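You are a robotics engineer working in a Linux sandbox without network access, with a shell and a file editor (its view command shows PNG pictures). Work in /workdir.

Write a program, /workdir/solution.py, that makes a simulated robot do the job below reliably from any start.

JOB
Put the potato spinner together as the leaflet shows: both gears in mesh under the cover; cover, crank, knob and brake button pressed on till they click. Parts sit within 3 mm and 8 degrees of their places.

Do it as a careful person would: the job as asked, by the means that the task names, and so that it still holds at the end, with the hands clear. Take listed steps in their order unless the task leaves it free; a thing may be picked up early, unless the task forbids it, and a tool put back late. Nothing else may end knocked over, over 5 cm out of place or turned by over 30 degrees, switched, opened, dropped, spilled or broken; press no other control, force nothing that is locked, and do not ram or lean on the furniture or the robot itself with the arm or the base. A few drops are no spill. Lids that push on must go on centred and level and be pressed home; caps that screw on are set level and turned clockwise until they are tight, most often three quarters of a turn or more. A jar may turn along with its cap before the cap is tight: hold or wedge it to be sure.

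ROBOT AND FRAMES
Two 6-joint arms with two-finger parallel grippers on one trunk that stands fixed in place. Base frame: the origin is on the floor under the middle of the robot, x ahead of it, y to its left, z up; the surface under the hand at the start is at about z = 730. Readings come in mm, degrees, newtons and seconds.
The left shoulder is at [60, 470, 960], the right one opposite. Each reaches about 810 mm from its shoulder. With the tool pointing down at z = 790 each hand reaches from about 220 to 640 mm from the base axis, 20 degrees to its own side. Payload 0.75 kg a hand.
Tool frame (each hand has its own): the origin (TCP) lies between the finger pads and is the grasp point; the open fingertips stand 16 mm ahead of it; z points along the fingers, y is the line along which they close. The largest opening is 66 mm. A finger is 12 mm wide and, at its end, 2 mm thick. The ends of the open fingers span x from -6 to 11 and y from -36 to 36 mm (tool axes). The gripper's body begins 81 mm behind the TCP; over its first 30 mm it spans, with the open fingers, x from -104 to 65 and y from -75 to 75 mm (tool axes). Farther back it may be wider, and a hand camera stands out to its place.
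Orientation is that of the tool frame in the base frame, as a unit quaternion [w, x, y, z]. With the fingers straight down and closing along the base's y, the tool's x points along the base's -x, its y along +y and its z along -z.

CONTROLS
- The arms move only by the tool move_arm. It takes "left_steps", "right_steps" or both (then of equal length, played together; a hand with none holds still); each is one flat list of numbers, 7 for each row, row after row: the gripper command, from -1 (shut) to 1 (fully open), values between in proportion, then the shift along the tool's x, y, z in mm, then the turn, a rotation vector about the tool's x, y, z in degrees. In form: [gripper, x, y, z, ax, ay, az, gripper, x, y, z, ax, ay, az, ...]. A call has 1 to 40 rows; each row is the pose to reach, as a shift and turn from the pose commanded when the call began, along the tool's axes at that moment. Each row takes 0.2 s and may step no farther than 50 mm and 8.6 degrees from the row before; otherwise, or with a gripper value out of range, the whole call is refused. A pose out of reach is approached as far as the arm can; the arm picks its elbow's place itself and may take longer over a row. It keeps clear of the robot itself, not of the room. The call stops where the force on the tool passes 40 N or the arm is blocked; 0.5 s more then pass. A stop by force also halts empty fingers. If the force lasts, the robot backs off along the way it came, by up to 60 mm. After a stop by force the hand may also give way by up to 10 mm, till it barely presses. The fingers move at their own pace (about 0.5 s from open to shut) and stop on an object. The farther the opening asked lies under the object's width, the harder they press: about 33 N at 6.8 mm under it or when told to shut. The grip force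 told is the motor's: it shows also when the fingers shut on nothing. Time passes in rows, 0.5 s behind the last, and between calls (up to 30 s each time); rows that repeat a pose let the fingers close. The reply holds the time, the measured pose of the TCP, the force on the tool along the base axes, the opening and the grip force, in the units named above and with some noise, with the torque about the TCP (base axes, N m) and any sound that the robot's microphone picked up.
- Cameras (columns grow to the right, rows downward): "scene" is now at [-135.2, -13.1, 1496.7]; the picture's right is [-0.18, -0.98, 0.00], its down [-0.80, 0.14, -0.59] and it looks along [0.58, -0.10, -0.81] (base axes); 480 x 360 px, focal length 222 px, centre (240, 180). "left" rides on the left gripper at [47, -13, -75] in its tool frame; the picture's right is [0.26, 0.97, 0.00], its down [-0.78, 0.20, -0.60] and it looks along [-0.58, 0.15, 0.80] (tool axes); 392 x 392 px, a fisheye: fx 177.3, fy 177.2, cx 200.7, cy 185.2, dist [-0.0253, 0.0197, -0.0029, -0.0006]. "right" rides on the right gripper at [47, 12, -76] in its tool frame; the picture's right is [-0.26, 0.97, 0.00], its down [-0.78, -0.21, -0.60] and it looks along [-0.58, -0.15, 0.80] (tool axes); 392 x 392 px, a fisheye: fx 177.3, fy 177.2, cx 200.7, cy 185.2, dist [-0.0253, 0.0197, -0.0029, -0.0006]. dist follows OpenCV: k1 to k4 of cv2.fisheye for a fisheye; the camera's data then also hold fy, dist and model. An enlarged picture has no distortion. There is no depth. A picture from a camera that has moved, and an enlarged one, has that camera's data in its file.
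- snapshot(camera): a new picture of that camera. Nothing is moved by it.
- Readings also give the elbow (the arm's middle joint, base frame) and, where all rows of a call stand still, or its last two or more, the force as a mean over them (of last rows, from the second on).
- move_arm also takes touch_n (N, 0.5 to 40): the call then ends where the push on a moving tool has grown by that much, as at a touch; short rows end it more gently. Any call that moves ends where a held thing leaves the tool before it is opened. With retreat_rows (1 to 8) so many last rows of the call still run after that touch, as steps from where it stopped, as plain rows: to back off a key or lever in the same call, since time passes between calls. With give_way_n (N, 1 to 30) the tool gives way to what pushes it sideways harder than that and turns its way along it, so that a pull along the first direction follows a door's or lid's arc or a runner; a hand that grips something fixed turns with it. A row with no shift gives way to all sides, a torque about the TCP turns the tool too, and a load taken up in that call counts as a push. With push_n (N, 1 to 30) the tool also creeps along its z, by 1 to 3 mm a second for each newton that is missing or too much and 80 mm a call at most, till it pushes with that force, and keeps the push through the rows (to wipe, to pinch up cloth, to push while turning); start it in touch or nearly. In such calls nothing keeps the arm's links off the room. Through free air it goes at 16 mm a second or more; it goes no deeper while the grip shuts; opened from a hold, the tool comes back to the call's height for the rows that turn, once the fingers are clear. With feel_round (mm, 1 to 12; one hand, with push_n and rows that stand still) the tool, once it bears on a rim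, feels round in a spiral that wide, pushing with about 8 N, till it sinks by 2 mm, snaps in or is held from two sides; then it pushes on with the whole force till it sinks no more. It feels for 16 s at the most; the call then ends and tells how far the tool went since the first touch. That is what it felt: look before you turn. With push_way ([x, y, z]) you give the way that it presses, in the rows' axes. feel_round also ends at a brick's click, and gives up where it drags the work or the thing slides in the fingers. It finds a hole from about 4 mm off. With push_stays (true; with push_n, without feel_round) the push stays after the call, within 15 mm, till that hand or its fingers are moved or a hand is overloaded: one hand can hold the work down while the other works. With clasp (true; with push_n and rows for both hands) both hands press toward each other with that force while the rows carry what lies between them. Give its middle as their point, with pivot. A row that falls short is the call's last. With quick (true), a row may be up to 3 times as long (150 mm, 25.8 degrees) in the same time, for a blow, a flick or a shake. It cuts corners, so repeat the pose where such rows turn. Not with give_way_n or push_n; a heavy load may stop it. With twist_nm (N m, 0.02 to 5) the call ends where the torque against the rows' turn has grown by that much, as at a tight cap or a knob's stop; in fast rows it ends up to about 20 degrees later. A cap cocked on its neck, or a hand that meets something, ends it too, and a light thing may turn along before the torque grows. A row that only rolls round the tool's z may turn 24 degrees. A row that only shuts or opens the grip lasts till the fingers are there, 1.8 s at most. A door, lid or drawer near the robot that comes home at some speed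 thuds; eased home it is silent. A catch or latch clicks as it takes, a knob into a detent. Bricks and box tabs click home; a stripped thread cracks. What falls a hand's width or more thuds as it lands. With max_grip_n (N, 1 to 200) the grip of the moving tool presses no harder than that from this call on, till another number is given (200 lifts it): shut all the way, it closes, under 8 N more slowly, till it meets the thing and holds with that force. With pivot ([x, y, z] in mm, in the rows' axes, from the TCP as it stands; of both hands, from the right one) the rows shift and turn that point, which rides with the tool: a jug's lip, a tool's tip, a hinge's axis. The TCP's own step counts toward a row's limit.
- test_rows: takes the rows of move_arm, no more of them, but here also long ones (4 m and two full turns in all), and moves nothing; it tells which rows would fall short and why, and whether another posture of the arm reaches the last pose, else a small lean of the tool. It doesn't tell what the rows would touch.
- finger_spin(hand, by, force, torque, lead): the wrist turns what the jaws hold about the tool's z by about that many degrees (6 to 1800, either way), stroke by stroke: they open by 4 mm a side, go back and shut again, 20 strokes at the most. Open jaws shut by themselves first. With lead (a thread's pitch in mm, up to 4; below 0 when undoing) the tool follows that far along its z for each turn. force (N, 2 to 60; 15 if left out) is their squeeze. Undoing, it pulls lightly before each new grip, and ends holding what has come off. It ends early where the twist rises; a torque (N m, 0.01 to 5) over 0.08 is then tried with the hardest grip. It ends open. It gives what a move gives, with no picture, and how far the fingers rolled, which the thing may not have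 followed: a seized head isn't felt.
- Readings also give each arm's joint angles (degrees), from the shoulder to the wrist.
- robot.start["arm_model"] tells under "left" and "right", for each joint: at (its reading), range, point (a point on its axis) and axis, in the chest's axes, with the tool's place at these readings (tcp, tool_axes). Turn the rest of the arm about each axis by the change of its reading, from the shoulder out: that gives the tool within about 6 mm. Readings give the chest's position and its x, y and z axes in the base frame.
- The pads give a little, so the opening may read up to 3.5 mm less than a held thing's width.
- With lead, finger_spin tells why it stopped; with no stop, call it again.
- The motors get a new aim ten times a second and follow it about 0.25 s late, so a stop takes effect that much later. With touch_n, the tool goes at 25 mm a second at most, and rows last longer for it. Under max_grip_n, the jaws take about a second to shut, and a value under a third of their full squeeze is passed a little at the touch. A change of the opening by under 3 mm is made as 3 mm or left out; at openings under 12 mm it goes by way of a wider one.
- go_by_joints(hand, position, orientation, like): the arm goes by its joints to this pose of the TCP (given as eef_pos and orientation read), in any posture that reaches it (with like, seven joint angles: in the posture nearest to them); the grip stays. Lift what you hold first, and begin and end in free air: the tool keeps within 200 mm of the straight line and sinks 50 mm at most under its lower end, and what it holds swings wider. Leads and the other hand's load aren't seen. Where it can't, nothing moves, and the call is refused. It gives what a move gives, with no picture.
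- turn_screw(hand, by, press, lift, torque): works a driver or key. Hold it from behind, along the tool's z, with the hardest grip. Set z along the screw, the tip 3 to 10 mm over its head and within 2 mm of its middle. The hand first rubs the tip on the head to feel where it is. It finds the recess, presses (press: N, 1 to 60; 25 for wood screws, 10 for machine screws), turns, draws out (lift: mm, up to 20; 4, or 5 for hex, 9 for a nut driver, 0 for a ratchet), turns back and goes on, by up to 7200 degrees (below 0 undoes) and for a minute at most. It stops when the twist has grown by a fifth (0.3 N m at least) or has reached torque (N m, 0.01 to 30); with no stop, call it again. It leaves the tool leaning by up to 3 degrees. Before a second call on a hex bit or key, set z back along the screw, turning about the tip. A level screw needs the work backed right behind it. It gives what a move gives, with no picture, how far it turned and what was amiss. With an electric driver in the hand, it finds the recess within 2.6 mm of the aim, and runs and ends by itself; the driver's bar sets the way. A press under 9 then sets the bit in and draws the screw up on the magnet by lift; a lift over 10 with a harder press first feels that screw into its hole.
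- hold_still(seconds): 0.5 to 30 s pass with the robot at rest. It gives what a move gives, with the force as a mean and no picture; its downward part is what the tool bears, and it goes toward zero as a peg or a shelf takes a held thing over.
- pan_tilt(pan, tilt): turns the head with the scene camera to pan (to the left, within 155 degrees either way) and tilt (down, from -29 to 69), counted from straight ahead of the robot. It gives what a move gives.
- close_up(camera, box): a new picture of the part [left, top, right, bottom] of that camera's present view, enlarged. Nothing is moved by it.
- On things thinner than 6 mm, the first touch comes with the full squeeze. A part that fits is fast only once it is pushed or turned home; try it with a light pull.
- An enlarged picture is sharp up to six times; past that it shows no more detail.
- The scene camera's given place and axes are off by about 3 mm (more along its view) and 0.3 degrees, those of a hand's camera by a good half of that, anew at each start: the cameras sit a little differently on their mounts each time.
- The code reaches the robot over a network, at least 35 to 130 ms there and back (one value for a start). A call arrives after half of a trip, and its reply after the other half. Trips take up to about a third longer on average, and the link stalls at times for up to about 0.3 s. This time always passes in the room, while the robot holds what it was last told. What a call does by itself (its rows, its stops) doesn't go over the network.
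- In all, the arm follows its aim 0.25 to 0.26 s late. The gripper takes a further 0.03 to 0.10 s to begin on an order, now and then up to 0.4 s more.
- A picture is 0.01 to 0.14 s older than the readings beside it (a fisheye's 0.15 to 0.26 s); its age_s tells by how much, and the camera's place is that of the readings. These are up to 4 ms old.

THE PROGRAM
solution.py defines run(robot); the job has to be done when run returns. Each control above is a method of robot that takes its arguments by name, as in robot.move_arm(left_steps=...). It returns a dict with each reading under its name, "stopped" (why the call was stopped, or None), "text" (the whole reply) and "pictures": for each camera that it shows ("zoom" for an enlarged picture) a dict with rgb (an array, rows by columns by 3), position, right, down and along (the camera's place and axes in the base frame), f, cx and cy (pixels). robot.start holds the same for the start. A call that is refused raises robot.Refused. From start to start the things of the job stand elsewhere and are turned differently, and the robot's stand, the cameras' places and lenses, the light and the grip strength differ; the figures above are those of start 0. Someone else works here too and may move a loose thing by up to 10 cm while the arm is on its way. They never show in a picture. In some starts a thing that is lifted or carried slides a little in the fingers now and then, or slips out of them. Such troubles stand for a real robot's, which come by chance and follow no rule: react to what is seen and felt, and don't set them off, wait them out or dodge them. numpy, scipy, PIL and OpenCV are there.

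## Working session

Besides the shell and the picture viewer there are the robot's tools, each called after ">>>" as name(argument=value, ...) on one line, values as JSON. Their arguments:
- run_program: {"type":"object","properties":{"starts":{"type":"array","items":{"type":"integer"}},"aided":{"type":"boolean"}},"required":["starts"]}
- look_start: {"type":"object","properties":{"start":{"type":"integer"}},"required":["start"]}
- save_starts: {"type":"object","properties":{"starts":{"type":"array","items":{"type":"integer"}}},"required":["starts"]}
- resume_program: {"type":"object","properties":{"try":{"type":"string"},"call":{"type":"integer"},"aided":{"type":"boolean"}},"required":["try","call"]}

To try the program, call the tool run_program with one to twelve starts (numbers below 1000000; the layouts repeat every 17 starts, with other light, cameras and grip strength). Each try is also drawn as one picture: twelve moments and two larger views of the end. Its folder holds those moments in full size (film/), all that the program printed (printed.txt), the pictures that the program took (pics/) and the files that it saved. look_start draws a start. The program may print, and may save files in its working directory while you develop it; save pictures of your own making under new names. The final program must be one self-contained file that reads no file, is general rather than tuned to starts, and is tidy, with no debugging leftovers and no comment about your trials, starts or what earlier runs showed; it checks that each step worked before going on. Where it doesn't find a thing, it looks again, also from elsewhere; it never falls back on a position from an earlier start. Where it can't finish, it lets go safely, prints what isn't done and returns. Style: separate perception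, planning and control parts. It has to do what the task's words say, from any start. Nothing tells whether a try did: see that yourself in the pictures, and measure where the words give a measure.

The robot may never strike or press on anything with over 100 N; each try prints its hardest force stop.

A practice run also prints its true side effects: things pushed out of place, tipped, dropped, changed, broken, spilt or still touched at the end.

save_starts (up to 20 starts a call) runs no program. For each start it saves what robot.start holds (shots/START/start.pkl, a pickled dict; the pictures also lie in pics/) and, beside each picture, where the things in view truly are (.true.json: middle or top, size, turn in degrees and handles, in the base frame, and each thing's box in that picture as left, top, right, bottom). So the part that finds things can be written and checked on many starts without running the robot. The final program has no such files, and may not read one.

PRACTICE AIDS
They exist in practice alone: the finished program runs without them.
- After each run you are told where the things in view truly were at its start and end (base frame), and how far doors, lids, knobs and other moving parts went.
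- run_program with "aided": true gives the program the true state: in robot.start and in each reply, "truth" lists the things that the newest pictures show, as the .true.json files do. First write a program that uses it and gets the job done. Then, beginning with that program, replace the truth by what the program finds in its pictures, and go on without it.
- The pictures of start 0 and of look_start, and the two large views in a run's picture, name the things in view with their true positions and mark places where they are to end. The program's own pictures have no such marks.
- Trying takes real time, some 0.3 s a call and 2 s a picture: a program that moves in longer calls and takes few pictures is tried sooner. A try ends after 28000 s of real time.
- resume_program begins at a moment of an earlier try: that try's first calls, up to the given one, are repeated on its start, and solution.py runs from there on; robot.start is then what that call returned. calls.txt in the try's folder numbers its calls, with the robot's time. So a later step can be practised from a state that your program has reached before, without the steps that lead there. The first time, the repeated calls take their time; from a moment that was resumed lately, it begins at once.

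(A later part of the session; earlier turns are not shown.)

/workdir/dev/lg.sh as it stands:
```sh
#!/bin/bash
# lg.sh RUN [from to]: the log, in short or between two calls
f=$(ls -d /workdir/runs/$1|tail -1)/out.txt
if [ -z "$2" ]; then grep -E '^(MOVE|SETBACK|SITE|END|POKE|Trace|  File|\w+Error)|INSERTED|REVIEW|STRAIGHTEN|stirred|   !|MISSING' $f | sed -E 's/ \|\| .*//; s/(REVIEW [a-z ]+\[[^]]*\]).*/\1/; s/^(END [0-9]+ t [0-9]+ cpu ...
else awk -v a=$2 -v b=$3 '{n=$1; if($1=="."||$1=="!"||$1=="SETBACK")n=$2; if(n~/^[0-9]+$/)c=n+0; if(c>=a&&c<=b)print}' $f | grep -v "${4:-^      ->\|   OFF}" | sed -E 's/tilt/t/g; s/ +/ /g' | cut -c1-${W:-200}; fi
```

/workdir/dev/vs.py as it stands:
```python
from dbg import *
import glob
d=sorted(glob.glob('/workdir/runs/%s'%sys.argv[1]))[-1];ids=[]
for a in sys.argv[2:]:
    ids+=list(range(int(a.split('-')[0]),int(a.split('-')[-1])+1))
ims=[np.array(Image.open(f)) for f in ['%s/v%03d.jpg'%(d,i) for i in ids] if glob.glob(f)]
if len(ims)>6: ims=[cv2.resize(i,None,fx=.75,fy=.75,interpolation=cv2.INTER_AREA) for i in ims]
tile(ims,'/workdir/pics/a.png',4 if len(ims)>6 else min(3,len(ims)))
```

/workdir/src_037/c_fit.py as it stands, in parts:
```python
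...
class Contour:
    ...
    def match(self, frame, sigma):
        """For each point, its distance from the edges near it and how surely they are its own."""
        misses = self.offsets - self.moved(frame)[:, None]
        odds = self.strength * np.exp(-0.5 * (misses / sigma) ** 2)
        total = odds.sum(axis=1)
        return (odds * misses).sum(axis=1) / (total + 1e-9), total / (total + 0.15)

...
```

```bash
cd /workdir; dev/lg.sh 038_start127 840 1130 '^      ->\|   OFF' | grep -v '^ \. \|stirred' | cut -c1-140; grep -B9 'SETBACK.*not on its seat' runs/038_start126/out.txt | grep -v '^      ->' | sed -E 's/tilt/t/g; s/ +/ /g; s/bowl \[.*\| lid/ lid/' | cut -c1-250
```

```text
 ! 843 r [ 405. -173. 865.] F [-1. -2. -3.] heard: thud
 ! DROPPED crank 84 3
SETBACK 844 the crank has fallen out of the fingers || bowl [411, 1] y136 t0 z730 | basket [412, 0] y-159 t0 z741 | lid [412, 0] y-69 t0 z81
851 LOOK v129 t 1058 cpu 62
852 scene recognise crank v130 score 0.80 n 175 share 1.00 [ 395.6 -182. 730.8] t [-0.3 0.2] yaw -23.4
852 scene recognise crank v131 score 0.46 n 132 share 1.00 [ 391.3 -176.7 743.5] t [-16.9 -54.7] yaw -17.2
852 scene recognise crank v132 score 0.47 n 135 share 1.00 [ 431.1 -189.2 741.9] t [-26. -51.1] yaw 153.0
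MOVE crank right final w26 1.2 [ 399.7 -185.3 749.6] t [-15.4 12.2] yaw 141.6 > [429.9 -51.3 872.4] t [-6.6 18.4] yaw 109.7
854 r sight lid v133 score 0.70 n 726 share 0.95 [413.1 -4.3 827.5] t [-0.1 0.1] yaw -70.4 d [ 0.3 -1. 0. 0. 0.1 0. ]
855 r sight large gear v134 score 0.76 n 441 share 0.98 [428.8 -47.7 831.9] t [-1.1 0.7] yaw -55.1 d [ 0.2 -0.5 0.9 -0.5 -1.3 0.1]
857 r sight crank v135 score 0.78 n 469 share 1.00 [ 393.7 -178.9 730.4] t [0. 1.2] yaw -24.2 d [-1.9 3.1 0.4 -1.2 0. -0.9]
864 r sight crank v136 score 0.78 n 589 share 1.00 [ 394.4 -178.4 730.9] t [-0.1 -0.1] yaw -24.1 d [ 0.2 0.5 0.6 1.1 -0.1 0. ]
 down [-1.2 -0.4 0.5 0.1 0. -0.2] [-4. -3. 2.]
 gap 24.8
880 r held crank v137 score 0.80 n 370 [ 394.7 -177.7 756.1] t [-0.1 -0.3] yaw -25.5 d [ 0.3 0.9 0.2 0. 0.2 -1.2] gap 24.8
882 r held crank v138 score 0.80 n 391 [431.2 -52.2 918.5] t [-0.9 0. ] yaw -55.4 d [-0.6 -0.3 0.2 -0. -0.1 -0. ] gap 24.8
890 r sight lid v139 score 0.64 n 447 share 0.58 [414. -4.7 827.9] t [ 0.2 -0.7] yaw -70.8 d [ 0.8 -0.7 0.2 0.8 0.2 -0.5]
891 r held crank v140 score 0.80 n 375 [428.3 -47.3 874.8] t [0. 0.1] yaw -55.3 d [ 0.5 -0.1 -0.4 0. -0.1 -0.1] gap 24.8
904 r held crank v141 score 0.79 n 382 [430.1 -46.8 856.2] t [-0.1 -0.6] yaw -55.3 d [-0.1 -0.1 0.4 0. -0.1 0.1] gap 24.8
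 INSERTED crank [ 0.9 1.4 3.6 0.6 -0.1 0.3]
914 r sight lid v142 score 0.72 n 347 share 1.00 [414.2 -4.2 827.2] t [-0.1 -0.4] yaw -70.3 d [ 0.2 0.4 -0.7 -0.2 -0.3 0.5]
915 r sight crank v143 score 0.80 n 482 share 1.00 [429.8 -47.1 855.7] t [0.2 0.8] yaw -55.4 d [ 0.1 0.4 3.5 -0.5 0.4 -0.3]
 REVIEW crank [ 0.1 0.4 3.5 -0.5 0.4 -0.3] bowl [411, 1] y136 t0 z730 | basket [412, 0] y-159 t0 z741 | lid [412, 0] y-69 t0 z816 | small ge
917 LOOK v144 t 1130 cpu 66
POKE crank right 0.21658532677611136
919 r sight lid v145 score 0.65 n 713 share 0.91 [414.2 -4. 828.1] t [ 0.1 -0.1] yaw -69.9 d [ 0.1 0.3 -0.9 0.1 0.1 0.4]
920 r sight crank v146 score 0.71 n 533 share 1.00 [429.4 -47.4 856. ] t [ 0. -0.1] yaw -55.5 d [-0.8 -0.6 2.8 0.7 0.1 -0.5]
 ! 942 r [433. -44. 889.] F [ 3. 2. 22.] heard: snap
== checkpoint 950 crank ['cover', 'crank']
952 LOOK v147 t 1173 cpu 68
MOVE knob right final w27 4.7 [ 329.6 -239.1 753.7] t [-8.3 30.9] yaw -75.0 > [447.6 -80.6 899.9] t [ 39.6 -18.9] yaw -25.5
955 r sight lid v148 score 0.66 n 755 share 0.90 [414.9 -4. 829.1] t [0.2 0. ] yaw -70.0 d [ 0.6 -0.1 0.1 -0. 0.2 -0. ]
956 r sight crank v149 score 0.73 n 593 share 1.00 [430.7 -47.3 856.2] t [0.1 0.1] yaw -55.5 d [-0.2 -0.5 1.9 0.6 0.1 0.1]
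959 r sight knob v150 score 0.82 n 273 share 1.00 [ 321.6 -206.9 739.8] t [ 14.5 -55.1] yaw 105.2 d [ 0.3 1.2 -1.1 -0.2 -0.1 -0.3]
966 r sight knob v151 score 0.84 n 535 share 1.00 [ 322.4 -206.5 741.2] t [ 14.6 -55.1] yaw 105.3 d [ 0.2 -0.2 1.1 0.2 0.1 -0. ]
 down [-0.6 -0.4 0.1 -0. -0.4 -0.1] [-4. -1. 4.]
 gap 25.2
979 r held knob v152 score 0.84 n 476 [ 322.5 -206.7 764.4] t [ 14.2 -55.2] yaw 107.1 d [-0.4 0.3 0.9 0.3 0.1 -0.3] gap 25.2
982 r held knob v153 score 0.82 n 493 [460.9 -84.8 939.2] t [-1.3 -1. ] yaw 153.8 d [-0.4 1.7 0.8 -0.1 -0. -0. ] gap 25.2
990 r sight lid v154 score 0.70 n 355 share 0.42 [415. -3.8 829.1] t [0.2 0. ] yaw -70.2 d [ 0. 0. -0.1 -0. 0. -0.2]
991 r held knob v155 score 0.82 n 490 [456.5 -84. 893.7] t [-0.3 -0.4] yaw 154.8 d [-0.2 -0.1 0.1 -0. 0. -0. ] gap 25.2
1007 r held knob v156 score 0.83 n 488 [459.6 -84.8 867.2] t [-0.7 0.1] yaw 154.4 d [ 0.1 -0.1 -0.1 0.1 0. -0. ] gap 25.2
 INSERTED knob [ 2.9 -0.3 0.4 -0.1 -0.7 -0. ]
1017 r sight lid v157 score 0.66 n 389 share 0.73 [412.7 -2.5 826.4] t [ 0.2 -0. ] yaw -70.1 d [-2.4 1.2 -2.7 0.1 0. 0.1]
1018 r sight crank v158 score 0.72 n 318 share 0.59 [430.5 -47.6 855.5] t [ 1. -1.6] yaw -40.7 d [ 1.5 -2.5 3.8 2.3 0.8 14.8]
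1019 r sight lid v159 score 0.58 n 505 share 0.87 [413.9 -3. 827.4] t [0. 0.2] yaw -70.4 d [ 0.7 -0.9 0.8 -0.2 -0.2 -0.3]
1020 r sight knob v160 score 0.31 n 463 share 1.00 [458.3 -80.8 866.6] t [-0. -0.6] yaw -41.0 d [-5.8 -4.8 1.3 0.9 0.1 0. ]
 REVIEW knob [-5.8 -4.8 1.3 0.9 0.1 0. ] bowl [411, 1] y136 t0 z730 | basket [412, 0] y-159 t0 z741 | lid [412, 0] y-69 t0 z816 | small gear
SETBACK 1020 the knob is not on its seat || bowl [411, 1] y136 t0 z730 | basket [412, 0] y-159 t0 z741 | lid [412, 0] y-69 t0 z816 | small g
1023 LOOK v161 t 1264 cpu 77
1024 scene recognise knob v162 score 0.48 n 60 share 0.68 [ 605.3 -116.8 740.6] t [-53.1 20.7] yaw -21.1
1024 scene recognise knob v163 score 0.47 n 65 share 0.79 [ 586.6 -110.3 729.5] t [-0.6 -0.2] yaw -0.0
1024 scene recognise knob v164 score 0.37 n 74 share 0.80 [ 584.9 -107.6 765.5] t [-0.6 -0. ] yaw -172.5
1025 scene recognise knob v165 score 0.51 n 49 share 0.62 [ 577. -119.2 741.5] t [16.9 54.4] yaw -107.3
1025 scene recognise knob v166 score 0.47 n 65 share 0.78 [ 586.2 -110.3 729.8] t [-0.5 -0. ] yaw 0.0
1025 scene recognise knob v167 score 0.39 n 76 share 0.82 [ 585.2 -107.7 765.1] t [-0.5 -0.1] yaw -172.5
 MISSING knob knob [458, -79] y164 t2 z865
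1027 r sight lid v168 score 0.71 n 230 share 0.84 [415.5 -3.2 828.2] t [ 1. -0.4] yaw -71.1 d [ 1.6 -0.2 -0.8 0.3 1. -0.7]
1028 r sight crank v169 score 0.70 n 335 share 0.79 [430.4 -46.7 855.3] t [ 1.4 -1. ] yaw -52.7 d [ -0.5 -0.2 2.4 1.1 0.6 -10.9]
1029 r sight lid v170 score 0.70 n 316 share 1.00 [416. -3.1 829.4] t [ 2.2 -0.7] yaw -72.1 d [ 0.4 0.1 1.2 0.3 1.3 -1. ]
1030 r sight knob v171 score 0.80 n 480 share 1.00 [458.8 -83.8 867.6] t [ 0.9 -1.6] yaw -53.6 d [-0. 0.2 3. 1.3 -0.3 0. ]
 REVIEW knob [-0. 0.2 3. 1.3 -0.3 -0. ] bowl [411, 1] y136 t0 z730 | basket [412, 0] y-159 t0 z741 | lid [412, 0] y-69 t0 z816 | small gear 
1032 LOOK v172 t 1278 cpu 81
POKE knob right 0.2876303510541848
1034 r sight lid v173 score 0.60 n 710 share 0.94 [415.6 -3.3 828.4] t [0.4 0.1] yaw -70.7 d [-0.4 -0.2 -0.6 -0.1 0.4 1.4]
1035 r sight crank v174 score 0.75 n 626 share 1.00 [430.4 -47.8 857.2] t [ 2.2 -1.3] yaw -52.2 d [-0.7 -1.4 3.6 2.1 1.9 0.1]
 ! 1049 r [459. -79. 917.] F [ 1. -8. 13.] heard: snap
== checkpoint 1055 knob ['cover', 'crank', 'knob']
1057 LOOK v175 t 1312 cpu 83
MOVE brake button right final w24 0.1 [ 460.6 -270.5 757. ] t [ 0. -0.] yaw 180.0 > [353.6 -13.8 856. ] t [ 0. -0.] yaw 109.3
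1060 r sight lid v176 score 0.69 n 335 share 0.66 [413.7 -1.9 829.3] t [-0.1 -0.1] yaw -69.7 d [-1.9 1.3 0.3 0.1 -0.1 1. ]
1063 r sight brake button v177 score 0.80 n 350 share 1.00 [ 461.6 -269.5 730.8] t [-0.1 0. ] yaw -0.0 d [ 2.4 1. 0.8 -0. -0.1 -0. ]
1070 r sight brake button v178 score 0.77 n 531 share 1.00 [ 461.3 -269.5 731. ] t [-0.1 0.1] yaw -0.0 d [-0.2 -0. 0.2 -0.1 0. -0. ]
 down [ 0.6 0.2 -0.7 0. -0.3 0.3] [-6. -4. 2.]
 gap 22.4
1089 r held brake button v179 score 0.73 n 429 [ 460.1 -266.4 751.8] t [-1.1 -1. ] yaw 0.2 d [ 0.2 3.1 -0.1 0.8 -0.8 -0. ] gap 22.4
1092 r held brake button v180 score 0.72 n 418 [358.4 -16.4 900.1] t [-1.8 -0.6] yaw -71.7 d [-1.2 -1. -0. -0. -0.1 -0. ] gap 22.4
1101 r sight lid v181 score 0.63 n 230 share 0.41 [415.5 -0.8 830.3] t [1.4 0.2] yaw -67.0 d [ 1.8 1.1 1. -0.3 1.5 2.8]
1102 r held brake button v182 score 0.74 n 417 [351.3 -12.1 849.8] t [0.3 0.5] yaw -70.5 d [ 0.3 0.1 -0.2 0. 0. -0. ] gap 22.4
1114 r held brake button v183 score 0.78 n 382 [355.1 -11.7 839.9] t [-0.2 -0.9] yaw -70.9 d [-0.2 0.5 0.6 0.5 -0. -0. ] gap 22.4
 INSERTED brake button [ 1.4 2.3 8. 0.9 -0.2 -0.1]
 . 1062 [-0.5 0.2 -1.2 -0.3 0.5 0.2] F [-1. -4. 10.] b 5
1063 r held knob v201 score 0.79 n 493 [355.5 -55.1 868.5] t [-0.5 -0.3] yaw 148.8 d [-0.3 -0.1 0.4 0.1 -0. 0. ] gap 25.5
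 INSERTED knob [ 1.8 -0.6 1.6 0.3 -0.5 -0.2]
1073 r sight lid v202 score 0.72 n 342 share 0.67 [400.2 24.8 827.9] t [-0. -0.] yaw -119.9 d [ 0.6 -0.2 -1.7 0.1 -0.1 -0.7]
1074 r sight crank v203 score 0.64 n 312 share 0.53 [377.3 -15.9 855.3] t [-1. -1.6] yaw -130.3 d [-0.1 -1.3 2.1 2.1 -0.2 -9.4]
1075 r sight lid v204 score 0.62 n 422 share 0.84 [400.5 25. 828. ] t [0. 0.1] yaw -119.9 d [ 0.2 -0.1 -0. -0.1 0. -0. ]
1076 r sight knob v205 score 0.36 n 467 share 1.00 [356.9 -55. 863.3] t [-0.2 -0.4] yaw -130.3 d [ 9.3 -5.4 -1.8 0.5 -0.3 -0. ]
 REVIEW knob [ 9.3 -5.4 -1.8 0.5 -0.3 0. ]  lid [394, 22] y-120 t0 z816 | small gear [394, 21] y59 t0 z832 | large gear [371, -17] y152 t2 z831 | cover [379, -4] y-122 t0 z829 | crank [361, -36] y-119 t2 z852 | knob [349, -59] y-174 t2 z865
SETBACK 1076 the knob is not on its seat ||  lid [394, 22] y-120 t0 z816 | small gear [394, 21] y59 t0 z832 | large gear [371, -17] y152 t2 z831 | cover [379, -4] y-122 t0 z829 | crank [361, -36] y-119 t2 z852 | knob [349, -59] y-174 t2 z865 | brake 
```

```bash
cd /workdir; dev/lg.sh 038_start132 | grep -v stirred | cut -c1-150 | head -42; grep -E 'REVIEW (lid|basket)|SETBACK.*small gear does' runs/038_start132/out.txt | sed -E 's/ +/ /g' | cut -c1-230
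```

```text
 ! TODO {'brake button', 'lid', 'knob', 'crank', 'cover'}
SITE [400. 0.] 70.0
MOVE small gear left final w33 3.6 [422.4 18. 748.1] t [10. -0.7] yaw 175.9 > [340.1 165.4 748.1] t [-2.6 -9.6] yaw 75.0
MOVE large gear right final w20 6.6 [380.2 97.6 759.6] t [ 7.1 27.8] yaw -103.9 > [ 417.1 -213.6 759.1] t [-14.3 24.8] yaw -60.0
MOVE crank right final w26 4.1 [ 377.1 -133.5 750.8] t [ 0.4 -0. ] yaw -115.4 > [ 494.9 -343.3 749. ] t [ 0. -0.] yaw 105.0
 ! 190 r [ 382. -131. 861.] F [-1. -1. -0.] heard: thud
 ! DROPPED crank 69 7
SETBACK 191 the crank has fallen out of the fingers
SITE [400. 0.] 70.0
MOVE crank NONE
SETBACK 200 there is no way to get hold of the crank
SITE [400. 0.] 70.0
MOVE crank NONE
SETBACK 202 there is no way to get hold of the crank
SITE [400. 0.] 70.0
SETBACK 204 the crank cannot be moved aside
SITE [430. 20.] 90.0
MOVE bowl right final w3 1.4 [479.2 -19.9 822.1] t [ 2.9 20. ] yaw -80.4 > [339.6 17.6 819.5] t [ 5.6 19.6] yaw -87.8
MOVE basket left final w23 0.3 [556.1 224.1 804.8] t [7.9 5.5] yaw -146.5 > [430.5 20.9 814.1] t [ 7. -7.] yaw 135.0
MOVE basket left final w23 0.4 [555.5 223.4 804.2] t [ 8.7 -4.7] yaw 154.1 > [434.5 17.2 813. ] t [ 7. -7.] yaw 135.0
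 INSERTED basket [0.4 0.1 0.7 0.5 0.4 0.2]
 REVIEW basket [ 0. 0. 0.4 -0.3 0.1 0. ]
MOVE lid right final w11 0.5 [ 580.7 -282. 763.6] t [9.9 0.9] yaw -176.2 > [434.3 -39.4 850.1] t [9.9 0. ] yaw -179.8
 ! DROPPED lid 49 0
SETBACK 383 the lid has fallen out of the fingers
MOVE lid right final w11 0.9 [ 583.2 -282.4 764.1] t [9.9 0.5] yaw -177.1 > [430.4 -37.5 851.2] t [9.9 0.1] yaw -179.3
 INSERTED lid [ 0.6 0.7 -2.3 -0.1 -0.3 -0.2]
 REVIEW lid [ 0. 0. -1.4 0.2 0.1 0. ]
MOVE small gear left final w33 1.3 [341.9 163.9 748.1] t [ 2.6 -9.6] yaw 105.3 > [432.9 19.6 850.1] t [ 2.9 -9.5] yaw 106.7
 INSERTED small gear [ 1.1 -1.2 13.8 -0.5 0.3 -0.1]
 INSERTED small gear [ 0.6 -2.2 15.4 -0.4 -0.5 -0.2]
 INSERTED small gear [ 1.4 -0.8 14.2 -0.2 -0.5 -0.1]
SETBACK 595 the small gear does not go on
MOVE small gear left final w33 1.6 [341.3 160.2 748.5] t [ 2.7 -9.7] yaw 105.7 > [434.3 17.9 847.6] t [ 2.7 -9.6] yaw 105.6
 INSERTED small gear [ 0.9 -2.4 16. -0.7 -0.4 -0.1]
 INSERTED small gear [ 1.2 -1. 13.4 -0.2 -0. -0.1]
 INSERTED small gear [ 2.6 -1. 15.3 -0.6 -0.2 -0.1]
SETBACK 743 the small gear does not go on
MOVE small gear left final w33 1.7 [340.8 155.7 748.1] t [ 7.1 -6.9] yaw 135.7 > [434.8 17.1 848.6] t [ 7. -7.] yaw 135.1
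 INSERTED small gear [ 1.5 -2. 16.9 -0.5 -0.3 0.2]
 INSERTED small gear [ 1.2 -0.4 2.9 -0.3 -0.5 0.3]
 REVIEW small gear [-1.3 0.5 3.7 -0.9 0.3 -1.4]
 REVIEW basket [ 0. 0. 0.4 -0.3 0.1 0. ] bowl [433, 17] y-97 t0 z730 | basket [432, 16] y-120 t0 z741
 REVIEW lid [ 0. 0. -1.4 0.2 0.1 0. ] bowl [433, 17] y-97 t0 z730 | basket [433, 17] y-120 t1 z740 | lid [433, 18] y91 t0 z816
SETBACK 595 the small gear does not go on || bowl [433, 17] y-97 t0 z730 | basket [433, 16] y-117 t0 z741 | lid [433, 16] y90 t0 z816 | small gear [432, 16] y0 t0 z848 | large gear [416, -208] y-47 t0 z730 | cover [367, 256] y18 t
SETBACK 743 the small gear does not go on || bowl [433, 17] y-97 t0 z730 | basket [433, 16] y-112 t0 z741 | lid [433, 16] y90 t0 z816 | small gear [434, 14] y0 t1 z851 | large gear [416, -208] y-47 t0 z730 | cover [367, 256] y18 t
```

```bash
cd /workdir; grep -nE 'basket v|key' runs/038_start132/out.txt | head -24 | sed -E 's/tilt/t/g; s/ +/ /g' | cut -c1-150; echo; cat > dev/t45.py <<'E'
import glob,re,numpy as np,collections
R=collections.defaultdict(list)
for f in sorted(glob.glob('/workdir/runs/03[1378]_*/out.txt')):
    k=None
    for l in open(f):
        m=re.match(r'\s+key \[(.*?)\]',l)
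        if m:k=np.array([float(x) for x in m[1].split()]);continue
        m=re.match(r'\d+ [lr] sight (basket|small gear|large gear) v(\d+)',l)
        if m:
            s=np.sort(k)[::-1] if k is not None else None
            R[m[1]].append((f.split('/')[-2],m[2],s))
        k=None
for p,r in R.items():
    g=[(s[0]-s[1],a,b,s[0]) for a,b,s in r if s is not None]
    print(p,len(r),len(g),np.percentile([x[0] for x in g],[0,5,10,25,50]).round(2))
    print('   ',[(round(x[0],2),x[1][4:],x[2],x[3]) for x in sorted(g)[:8]])
E
python dev/t45.py
```

```text
4: key [0.84 0.57 0.66]
5:5 scene recognise basket v3 score 0.76 n 657 share 1.00 [555.5 224.1 729.4] t [-0.3 -0.2] yaw 78.4
11: key [0.81 0.65 0.52 0.54 0.58 0.68]
13: key [0.86 0.59 0.61]
30: key [0.76 0.38 0.25 0.22 0.25 0.33]
33: key [0.59 0.44 0.46]
34:26 l sight basket v24 score 0.70 n 1083 share 0.98 [554.7 224.7 733.1] t [0.5 0.1] yaw 78.5 d [-0.9 0.6 3.1 -0.1 0.5 0.1]
36: key [0.84 0.24 0.23]
58: key [0.86 0.32 0.31]
74: key [0.67 0.33 0.24 0.24 0.24 0.35]
159: key [0.47 0.53 0.35]
160:276 l sight basket v75 score 0.69 n 1010 share 0.97 [555.3 222.7 731.2] t [0.4 0.4] yaw 109.0 d [-0.7 -1.6 -0.6 -0.2 0.1 30.4]
165: key [0.44 0.43 0.46]
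166:280 l sight basket v77 score 0.69 n 981 share 0.96 [555.6 223.3 731.3] t [0.4 0. ] yaw 108.9 d [ 0.1 0.6 0.2 0.3 0.1 -0.1]
168:288 l sight basket v78 score 0.78 n 799 share 0.90 [555.6 223.3 730.2] t [0. 0.1] yaw 108.9 d [-0.1 0.1 -1. -0.1 -0.3 0. ]
172:303 l held basket v79 score 0.73 n 745 [552.2 221.4 752.9] t [0.3 0. ] yaw -71.3 d [-1.5 -2.4 0.3 -0. 0.1 0.1] gap 21.2
173:305 l held basket v80 score 0.70 n 743 [442.8 19.2 869.9] t [-1.5 1.3] yaw -89.5 d [ 0.2 -0.3 -0. -0.2 -0.1 -0. ] gap 21.2
174:314 l held basket v81 score 0.71 n 748 [434.5 17. 761.4] t [ 0. -0.1] yaw -89.9 d [-0. 0.3 0. 0.1 0. -0.2] gap 21.2
187:326 l held basket v82 score 0.71 n 750 [435.2 17.1 740.5] t [ 0.4 -0.5] yaw -89.8 d [-0.4 -0.1 0.1 0. 0.3 -0.2] gap 21.2
189:335 l sight basket v83 score 0.65 n 747 share 0.96 [434.4 16.7 741.4] t [0.1 0.3] yaw 90.2 d [-0.3 -0.3 1.6 -0.3 0.1 0.3]
198:345 r sight basket v88 score 0.70 n 727 share 0.94 [430.6 18.2 742.3] t [-0.3 0.2] yaw 90.7 d [-3.9 1.5 1.3 -0.2 -0.3 0.5]
216:394 r sight basket v97 score 0.70 n 725 share 0.94 [430.8 19.1 742.7] t [-0.3 0.2] yaw 90.6 d [ 0.3 0.9 0.5 0.1 -0. -0.1]
257: key [0.84 0.26 0.27]
345: key [0.84 0.22 0.28]

large gear 263 162 [0.   0.24 0.26 0.31 0.35]
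    [(np.float64(0.0), 'start15', '17', np.float64(0.05)), (np.float64(0.0), 'start128', '23', np.float64(0.02)), (np.float64(0.01), 'start39', '153', np.float64(0.24)), (np.float64(0.02), 'start23', '18', np.float64(0.16)), (np.float64(0.04), 'start112', '17', np.float64(0.18)), (np.float64(0.23), 'start24', '84', np.float64(0.71)), (np.float64(0.23), 'start39', '165', np.float64(0.71)), (np.float64(0.24), 'start19', '89', np.float64(0.74))]
basket 230 86 [0.   0.02 0.04 0.07 0.12]
    [(np.float64(0.0), 'start23', '48', np.float64(0.58)), (np.float64(0.0), 'start27', '63', np.float64(0.38)), (np.float64(0.02), 'start124', '50', np.float64(0.48)), (np.float64(0.02), 'start110', '40', np.float64(0.51)), (np.float64(0.02), 'start132', '77', np.float64(0.46)), (np.float64(0.03), 'start26', '51', np.float64(0.58)), (np.float64(0.03), 'start111', '49', np.float64(0.47)), (np.float64(0.03), 'start127', '28', np.float64(0.42))]
small gear 248 174 [0.   0.05 0.27 0.4  0.48]
    [(np.float64(0.0), 'start128', '287', np.float64(0.29)), (np.float64(0.01), 'start39', '125', np.float64(0.35)), (np.float64(0.02), 'start128', '186', np.float64(0.21)), (np.float64(0.02), 'start129', '116', np.float64(0.22)), (np.float64(0.02), 'start129', '198', np.float64(0.52)), (np.float64(0.03), 'start128', '214', np.float64(0.21)), (np.float64(0.04), 'start128', '212', np.float64(0.29)), (np.float64(0.04), 'start128', '182', np.float64(0.25))]
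```

```bash
cd /workdir; sed -n 236,275p runs/038_start132/out.txt | grep -E 'sight lid|MOVE' | cut -c1-120; ls runs/038_start132/pics | sed -n '1,3p'; ls runs/038_start132/pics | wc -l; cd dev; python vs.py 038_start132 24 75 77 106 107 111; grep -n ' v10[3-9] \| v11[0-2] ' ../runs/038_start132/out.txt | cut -c1-60
```

```text
458 r sight lid v104 score 0.74 n 600 share 0.99 [433.   19.2 827.6] tilt [ 0.1 -0.2] yaw 91.7 d [ 2.7 -0.2 -2.9  0.2  0
MOVE small gear left final w33 1.3 [341.9 163.9 748.1] tilt [ 2.6 -9.6] yaw 105.3 > [432.9  19.6 850.1] tilt [ 2.9 -9.5]
465 l sight lid v109 score 0.75 n 408 share 0.89 [436.3  17.7 825.8] tilt [-0.3  0.3] yaw 90.5 d [ 3.3 -1.6 -3.2 -0.3 -0
503 l sight lid v114 score 0.71 n 279 share 0.55 [435.9  18.1 826.5] tilt [-0.3  0.4] yaw 90.6 d [-0.2  0.3  0.5 -0.1 -0
000_left.json
000_left.png
000_right.json
400
244:450 r held lid v103 score 0.71 n 221 [431.   20.1 828.3]
246:458 r sight lid v104 score 0.74 n 600 share 0.99 [433.  
249:461 LOOK v105 t 592 cpu 59
250:462 scene recognise crank v106 score 0.55 n 182 share 1.
251:462 scene recognise crank v107 score 0.83 n 141 share 1.
252:462 scene recognise crank v108 score 0.63 n 159 share 1.
255:465 l sight lid v109 score 0.75 n 408 share 0.89 [436.3 
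258:467 l sight small gear v110 score 0.80 n 718 share 1.00 
260:475 l sight small gear v111 score 0.78 n 1064 share 1.00
264:493 l held small gear v112 score 0.77 n 465 [343.  158.5
```

View /workdir/pics/a.png

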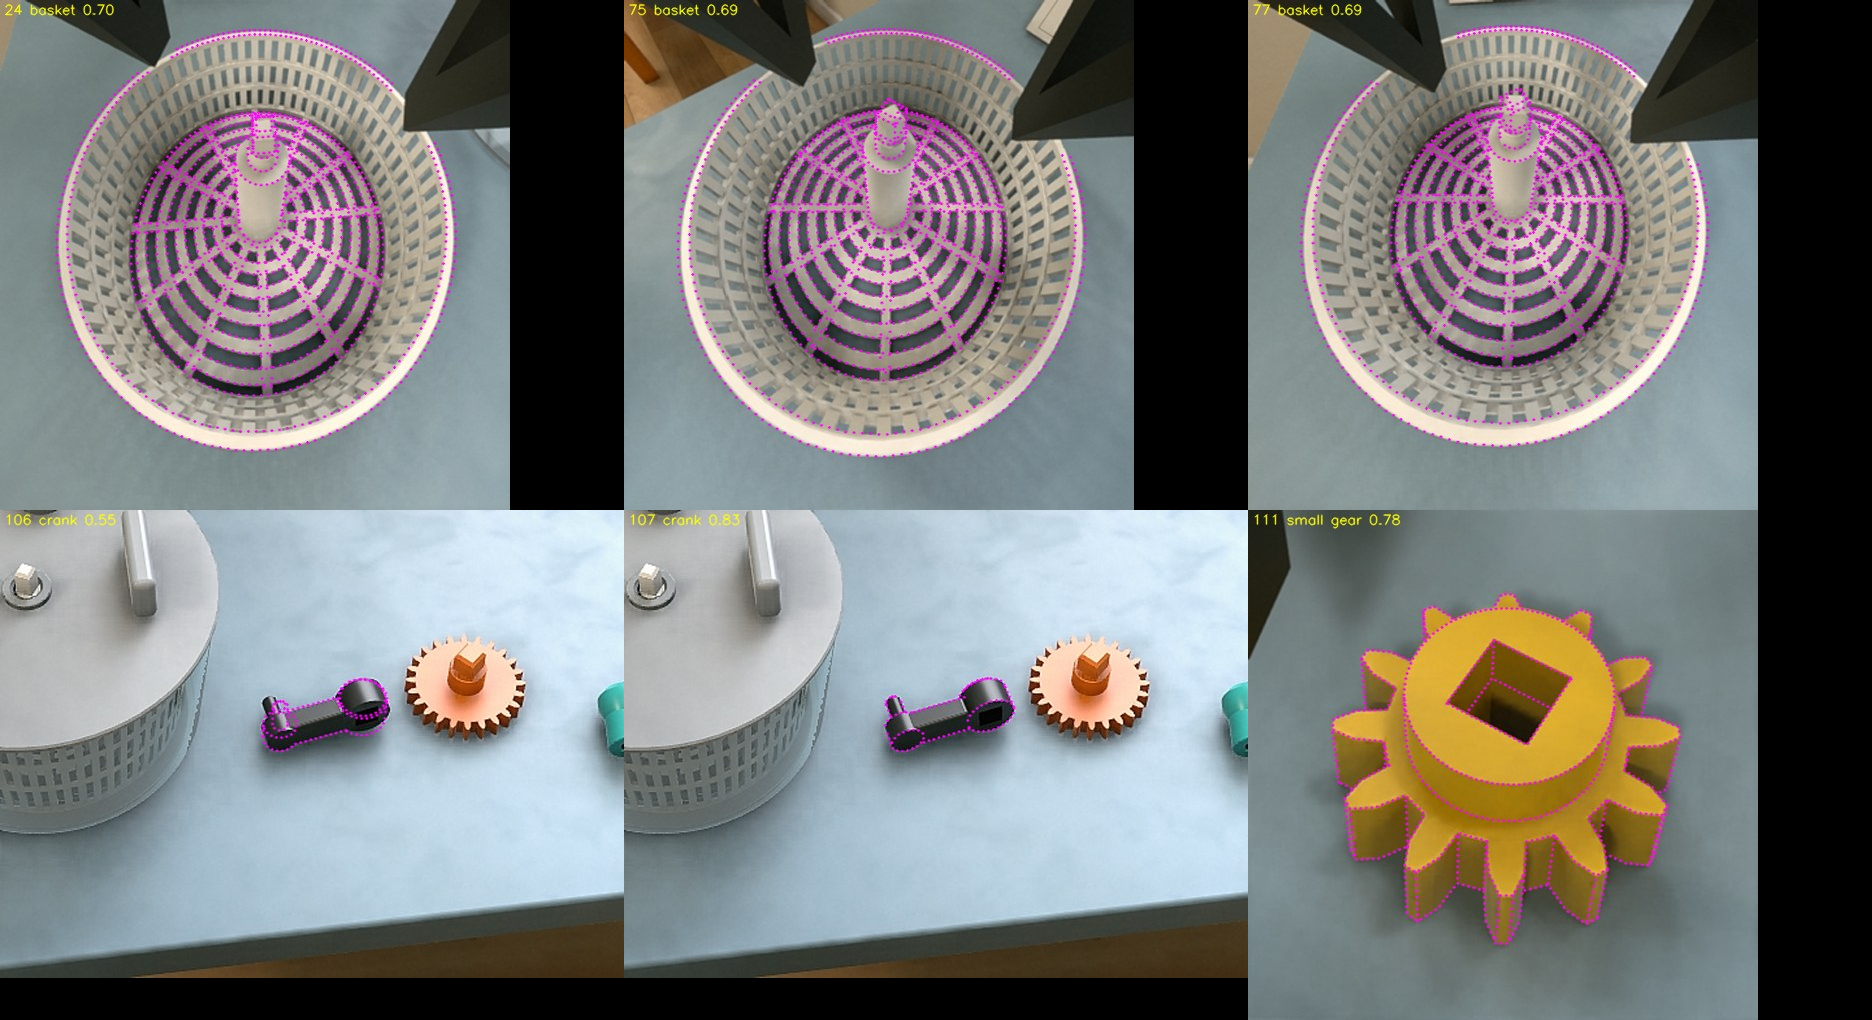

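```bash
cd /workdir; for s in 128 129 135; do echo == $s; grep -E 'DROPPED small|SETBACK|recognise small' runs/038_start$s/out.txt | sed -n '/DROPPED small/,$p' | sed -E 's/\|\|.*(small gear \[[^|]*)\|.*/|| \1/; s/tilt/t/g; s/ +/ /g' | cut -c1-130 | head -9; done; echo; dev/lg.sh 038_start129 | head -14 | cut -c1-150
```

```text
== 128
 ! DROPPED small gear 49 22
SETBACK 569 the small gear has fallen out of the fingers || small gear [336, -308] y-39 t180 z730 
579 scene recognise small gear v130 score 0.65 n 180 share 1.00 [ 345.2 -308.5 730.7] t [-0.1 0. ] yaw 50.5
580 scene recognise small gear v131 score 0.57 n 168 share 1.00 [ 408.9 -403.9 730.6] t [0. 0.1] yaw 39.3
581 scene recognise small gear v132 score 0.53 n 161 share 1.00 [ 504. -391.7 730.1] t [ 0. -0.] yaw 39.7
582 scene recognise small gear v133 score 0.48 n 173 share 1.00 [ 385. -388.9 730.1] t [-0.1 -0.1] yaw 35.9
SETBACK 702 the small gear does not go on || small gear [348, 30] y169 t179 z855 
734 right recognise small gear v158 score 0.58 n 439 share 1.00 [ 337.9 -304.5 735.9] t [-0.2 0.1] yaw 49.5
735 right recognise small gear v159 score 0.43 n 538 share 1.00 [ 388.1 -395.2 730. ] t [0.2 0.1] yaw -1.9
== 129
 ! DROPPED small gear 54 20
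SETBACK 673 the small gear has fallen out of the fingers || small gear [380, -95] y70 t180 z730 
683 scene recognise small gear v111 score 0.64 n 245 share 1.00 [380.3 -92. 731.5] t [-0.2 -0.2] yaw 69.7
684 scene recognise small gear v112 score 0.57 n 220 share 1.00 [ 442.2 -343.3 730.3] t [-0. 0.] yaw 51.9
685 scene recognise small gear v113 score 0.34 n 191 share 1.00 [ 498.6 -552.3 730.3] t [-0. -0.1] yaw 52.3
686 scene recognise small gear v114 score 0.54 n 221 share 1.00 [ 452.8 -353.2 729.6] t [0.1 0. ] yaw 34.0
SETBACK 690 the small gear is not where it was || small gear [380, -95] y70 t180 z730 
701 scene recognise small gear v118 score 0.64 n 245 share 1.00 [380.3 -92.1 731.6] t [-0.1 -0.1] yaw 69.6
702 scene recognise small gear v119 score 0.56 n 221 share 1.00 [ 442.8 -343.6 730. ] t [ 0. -0.1] yaw 51.7
== 135
 ! DROPPED small gear 83 -21
SETBACK 90 the small gear has fallen out of the fingers || small gear [351, -92] y-140 t180 z730 
97 scene recognise small gear v42 score 0.63 n 196 share 1.00 [357.9 -87.1 730.6] t [-0.1 0.1] yaw 40.4
98 scene recognise small gear v43 score 0.57 n 174 share 1.00 [ 454. -293. 729.4] t [-0. 0.] yaw 40.7
99 scene recognise small gear v44 score 0.41 n 147 share 1.00 [ 622.2 -493.4 729.4] t [0.1 0. ] yaw 45.8
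100 scene recognise small gear v45 score 0.57 n 162 share 1.00 [ 568.2 -294. 729.4] t [0.1 0.1] yaw 1.4
103 left recognise small gear v46 score 0.62 n 296 share 1.00 [359.6 -92.1 736.5] t [-0. 0.3] yaw 40.9
104 left recognise small gear v47 score 0.29 n 36 share 1.00 [485.9 537. 729. ] t [-0.1 -0. ] yaw 81.5
105 left recognise small gear v48 score 0.25 n 47 share 1.00 [578.1 538. 729. ] t [-0. -0.] yaw 64.2

 ! TODO {'cover', 'crank', 'lid', 'small gear', 'large gear', 'brake button'}
SITE [390. 40.] 110.0
MOVE crank right final w8 9.9 [439.2 70.6 763.6] t [18.9 21.5] yaw -131.3 > [ 372.8 -221.4 763.6] t [ 14.3 -24.8] yaw 120.0
 ! 100 r [442. 72. 890.] F [-0. -1. -4.] heard: thud
 ! DROPPED crank 90 23
SETBACK 101 the crank has fallen out of the fingers
SITE [390. 40.] 110.0
MOVE crank right final w8 21.8 [464.4 71.4 747.2] t [ 5.7 43.6] yaw -107.5 > [ 374.6 -302.6 761.1] t [-31.9 -18.4] yaw -150.0
SETBACK 111 the arm fell short
SITE [390. 40.] 110.0
MOVE crank right final w8 21.9 [464.4 71.4 747.2] t [ 5.7 43.6] yaw -107.5 > [ 374.6 -302.6 761.1] t [-31.9 -18.4] yaw -150.0
MOVE knob right final w27 9.0 [368.1 82.7 756.1] t [13.9 18.6] yaw -127.2 > [ 421.6 -236.5 754.4] t [-11.7 20.2] yaw -60.0
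MOVE brake button right final w24 5.3 [378.8 21.5 759.4] t [ 0.2 10.2] yaw 90.0 > [ 358.4 -195. 757.5] t [-9.9 0. ] yaw 180.0
 ! 273 r [386. 25. 894.] F [-6. -9. -2.] heard: thud
```

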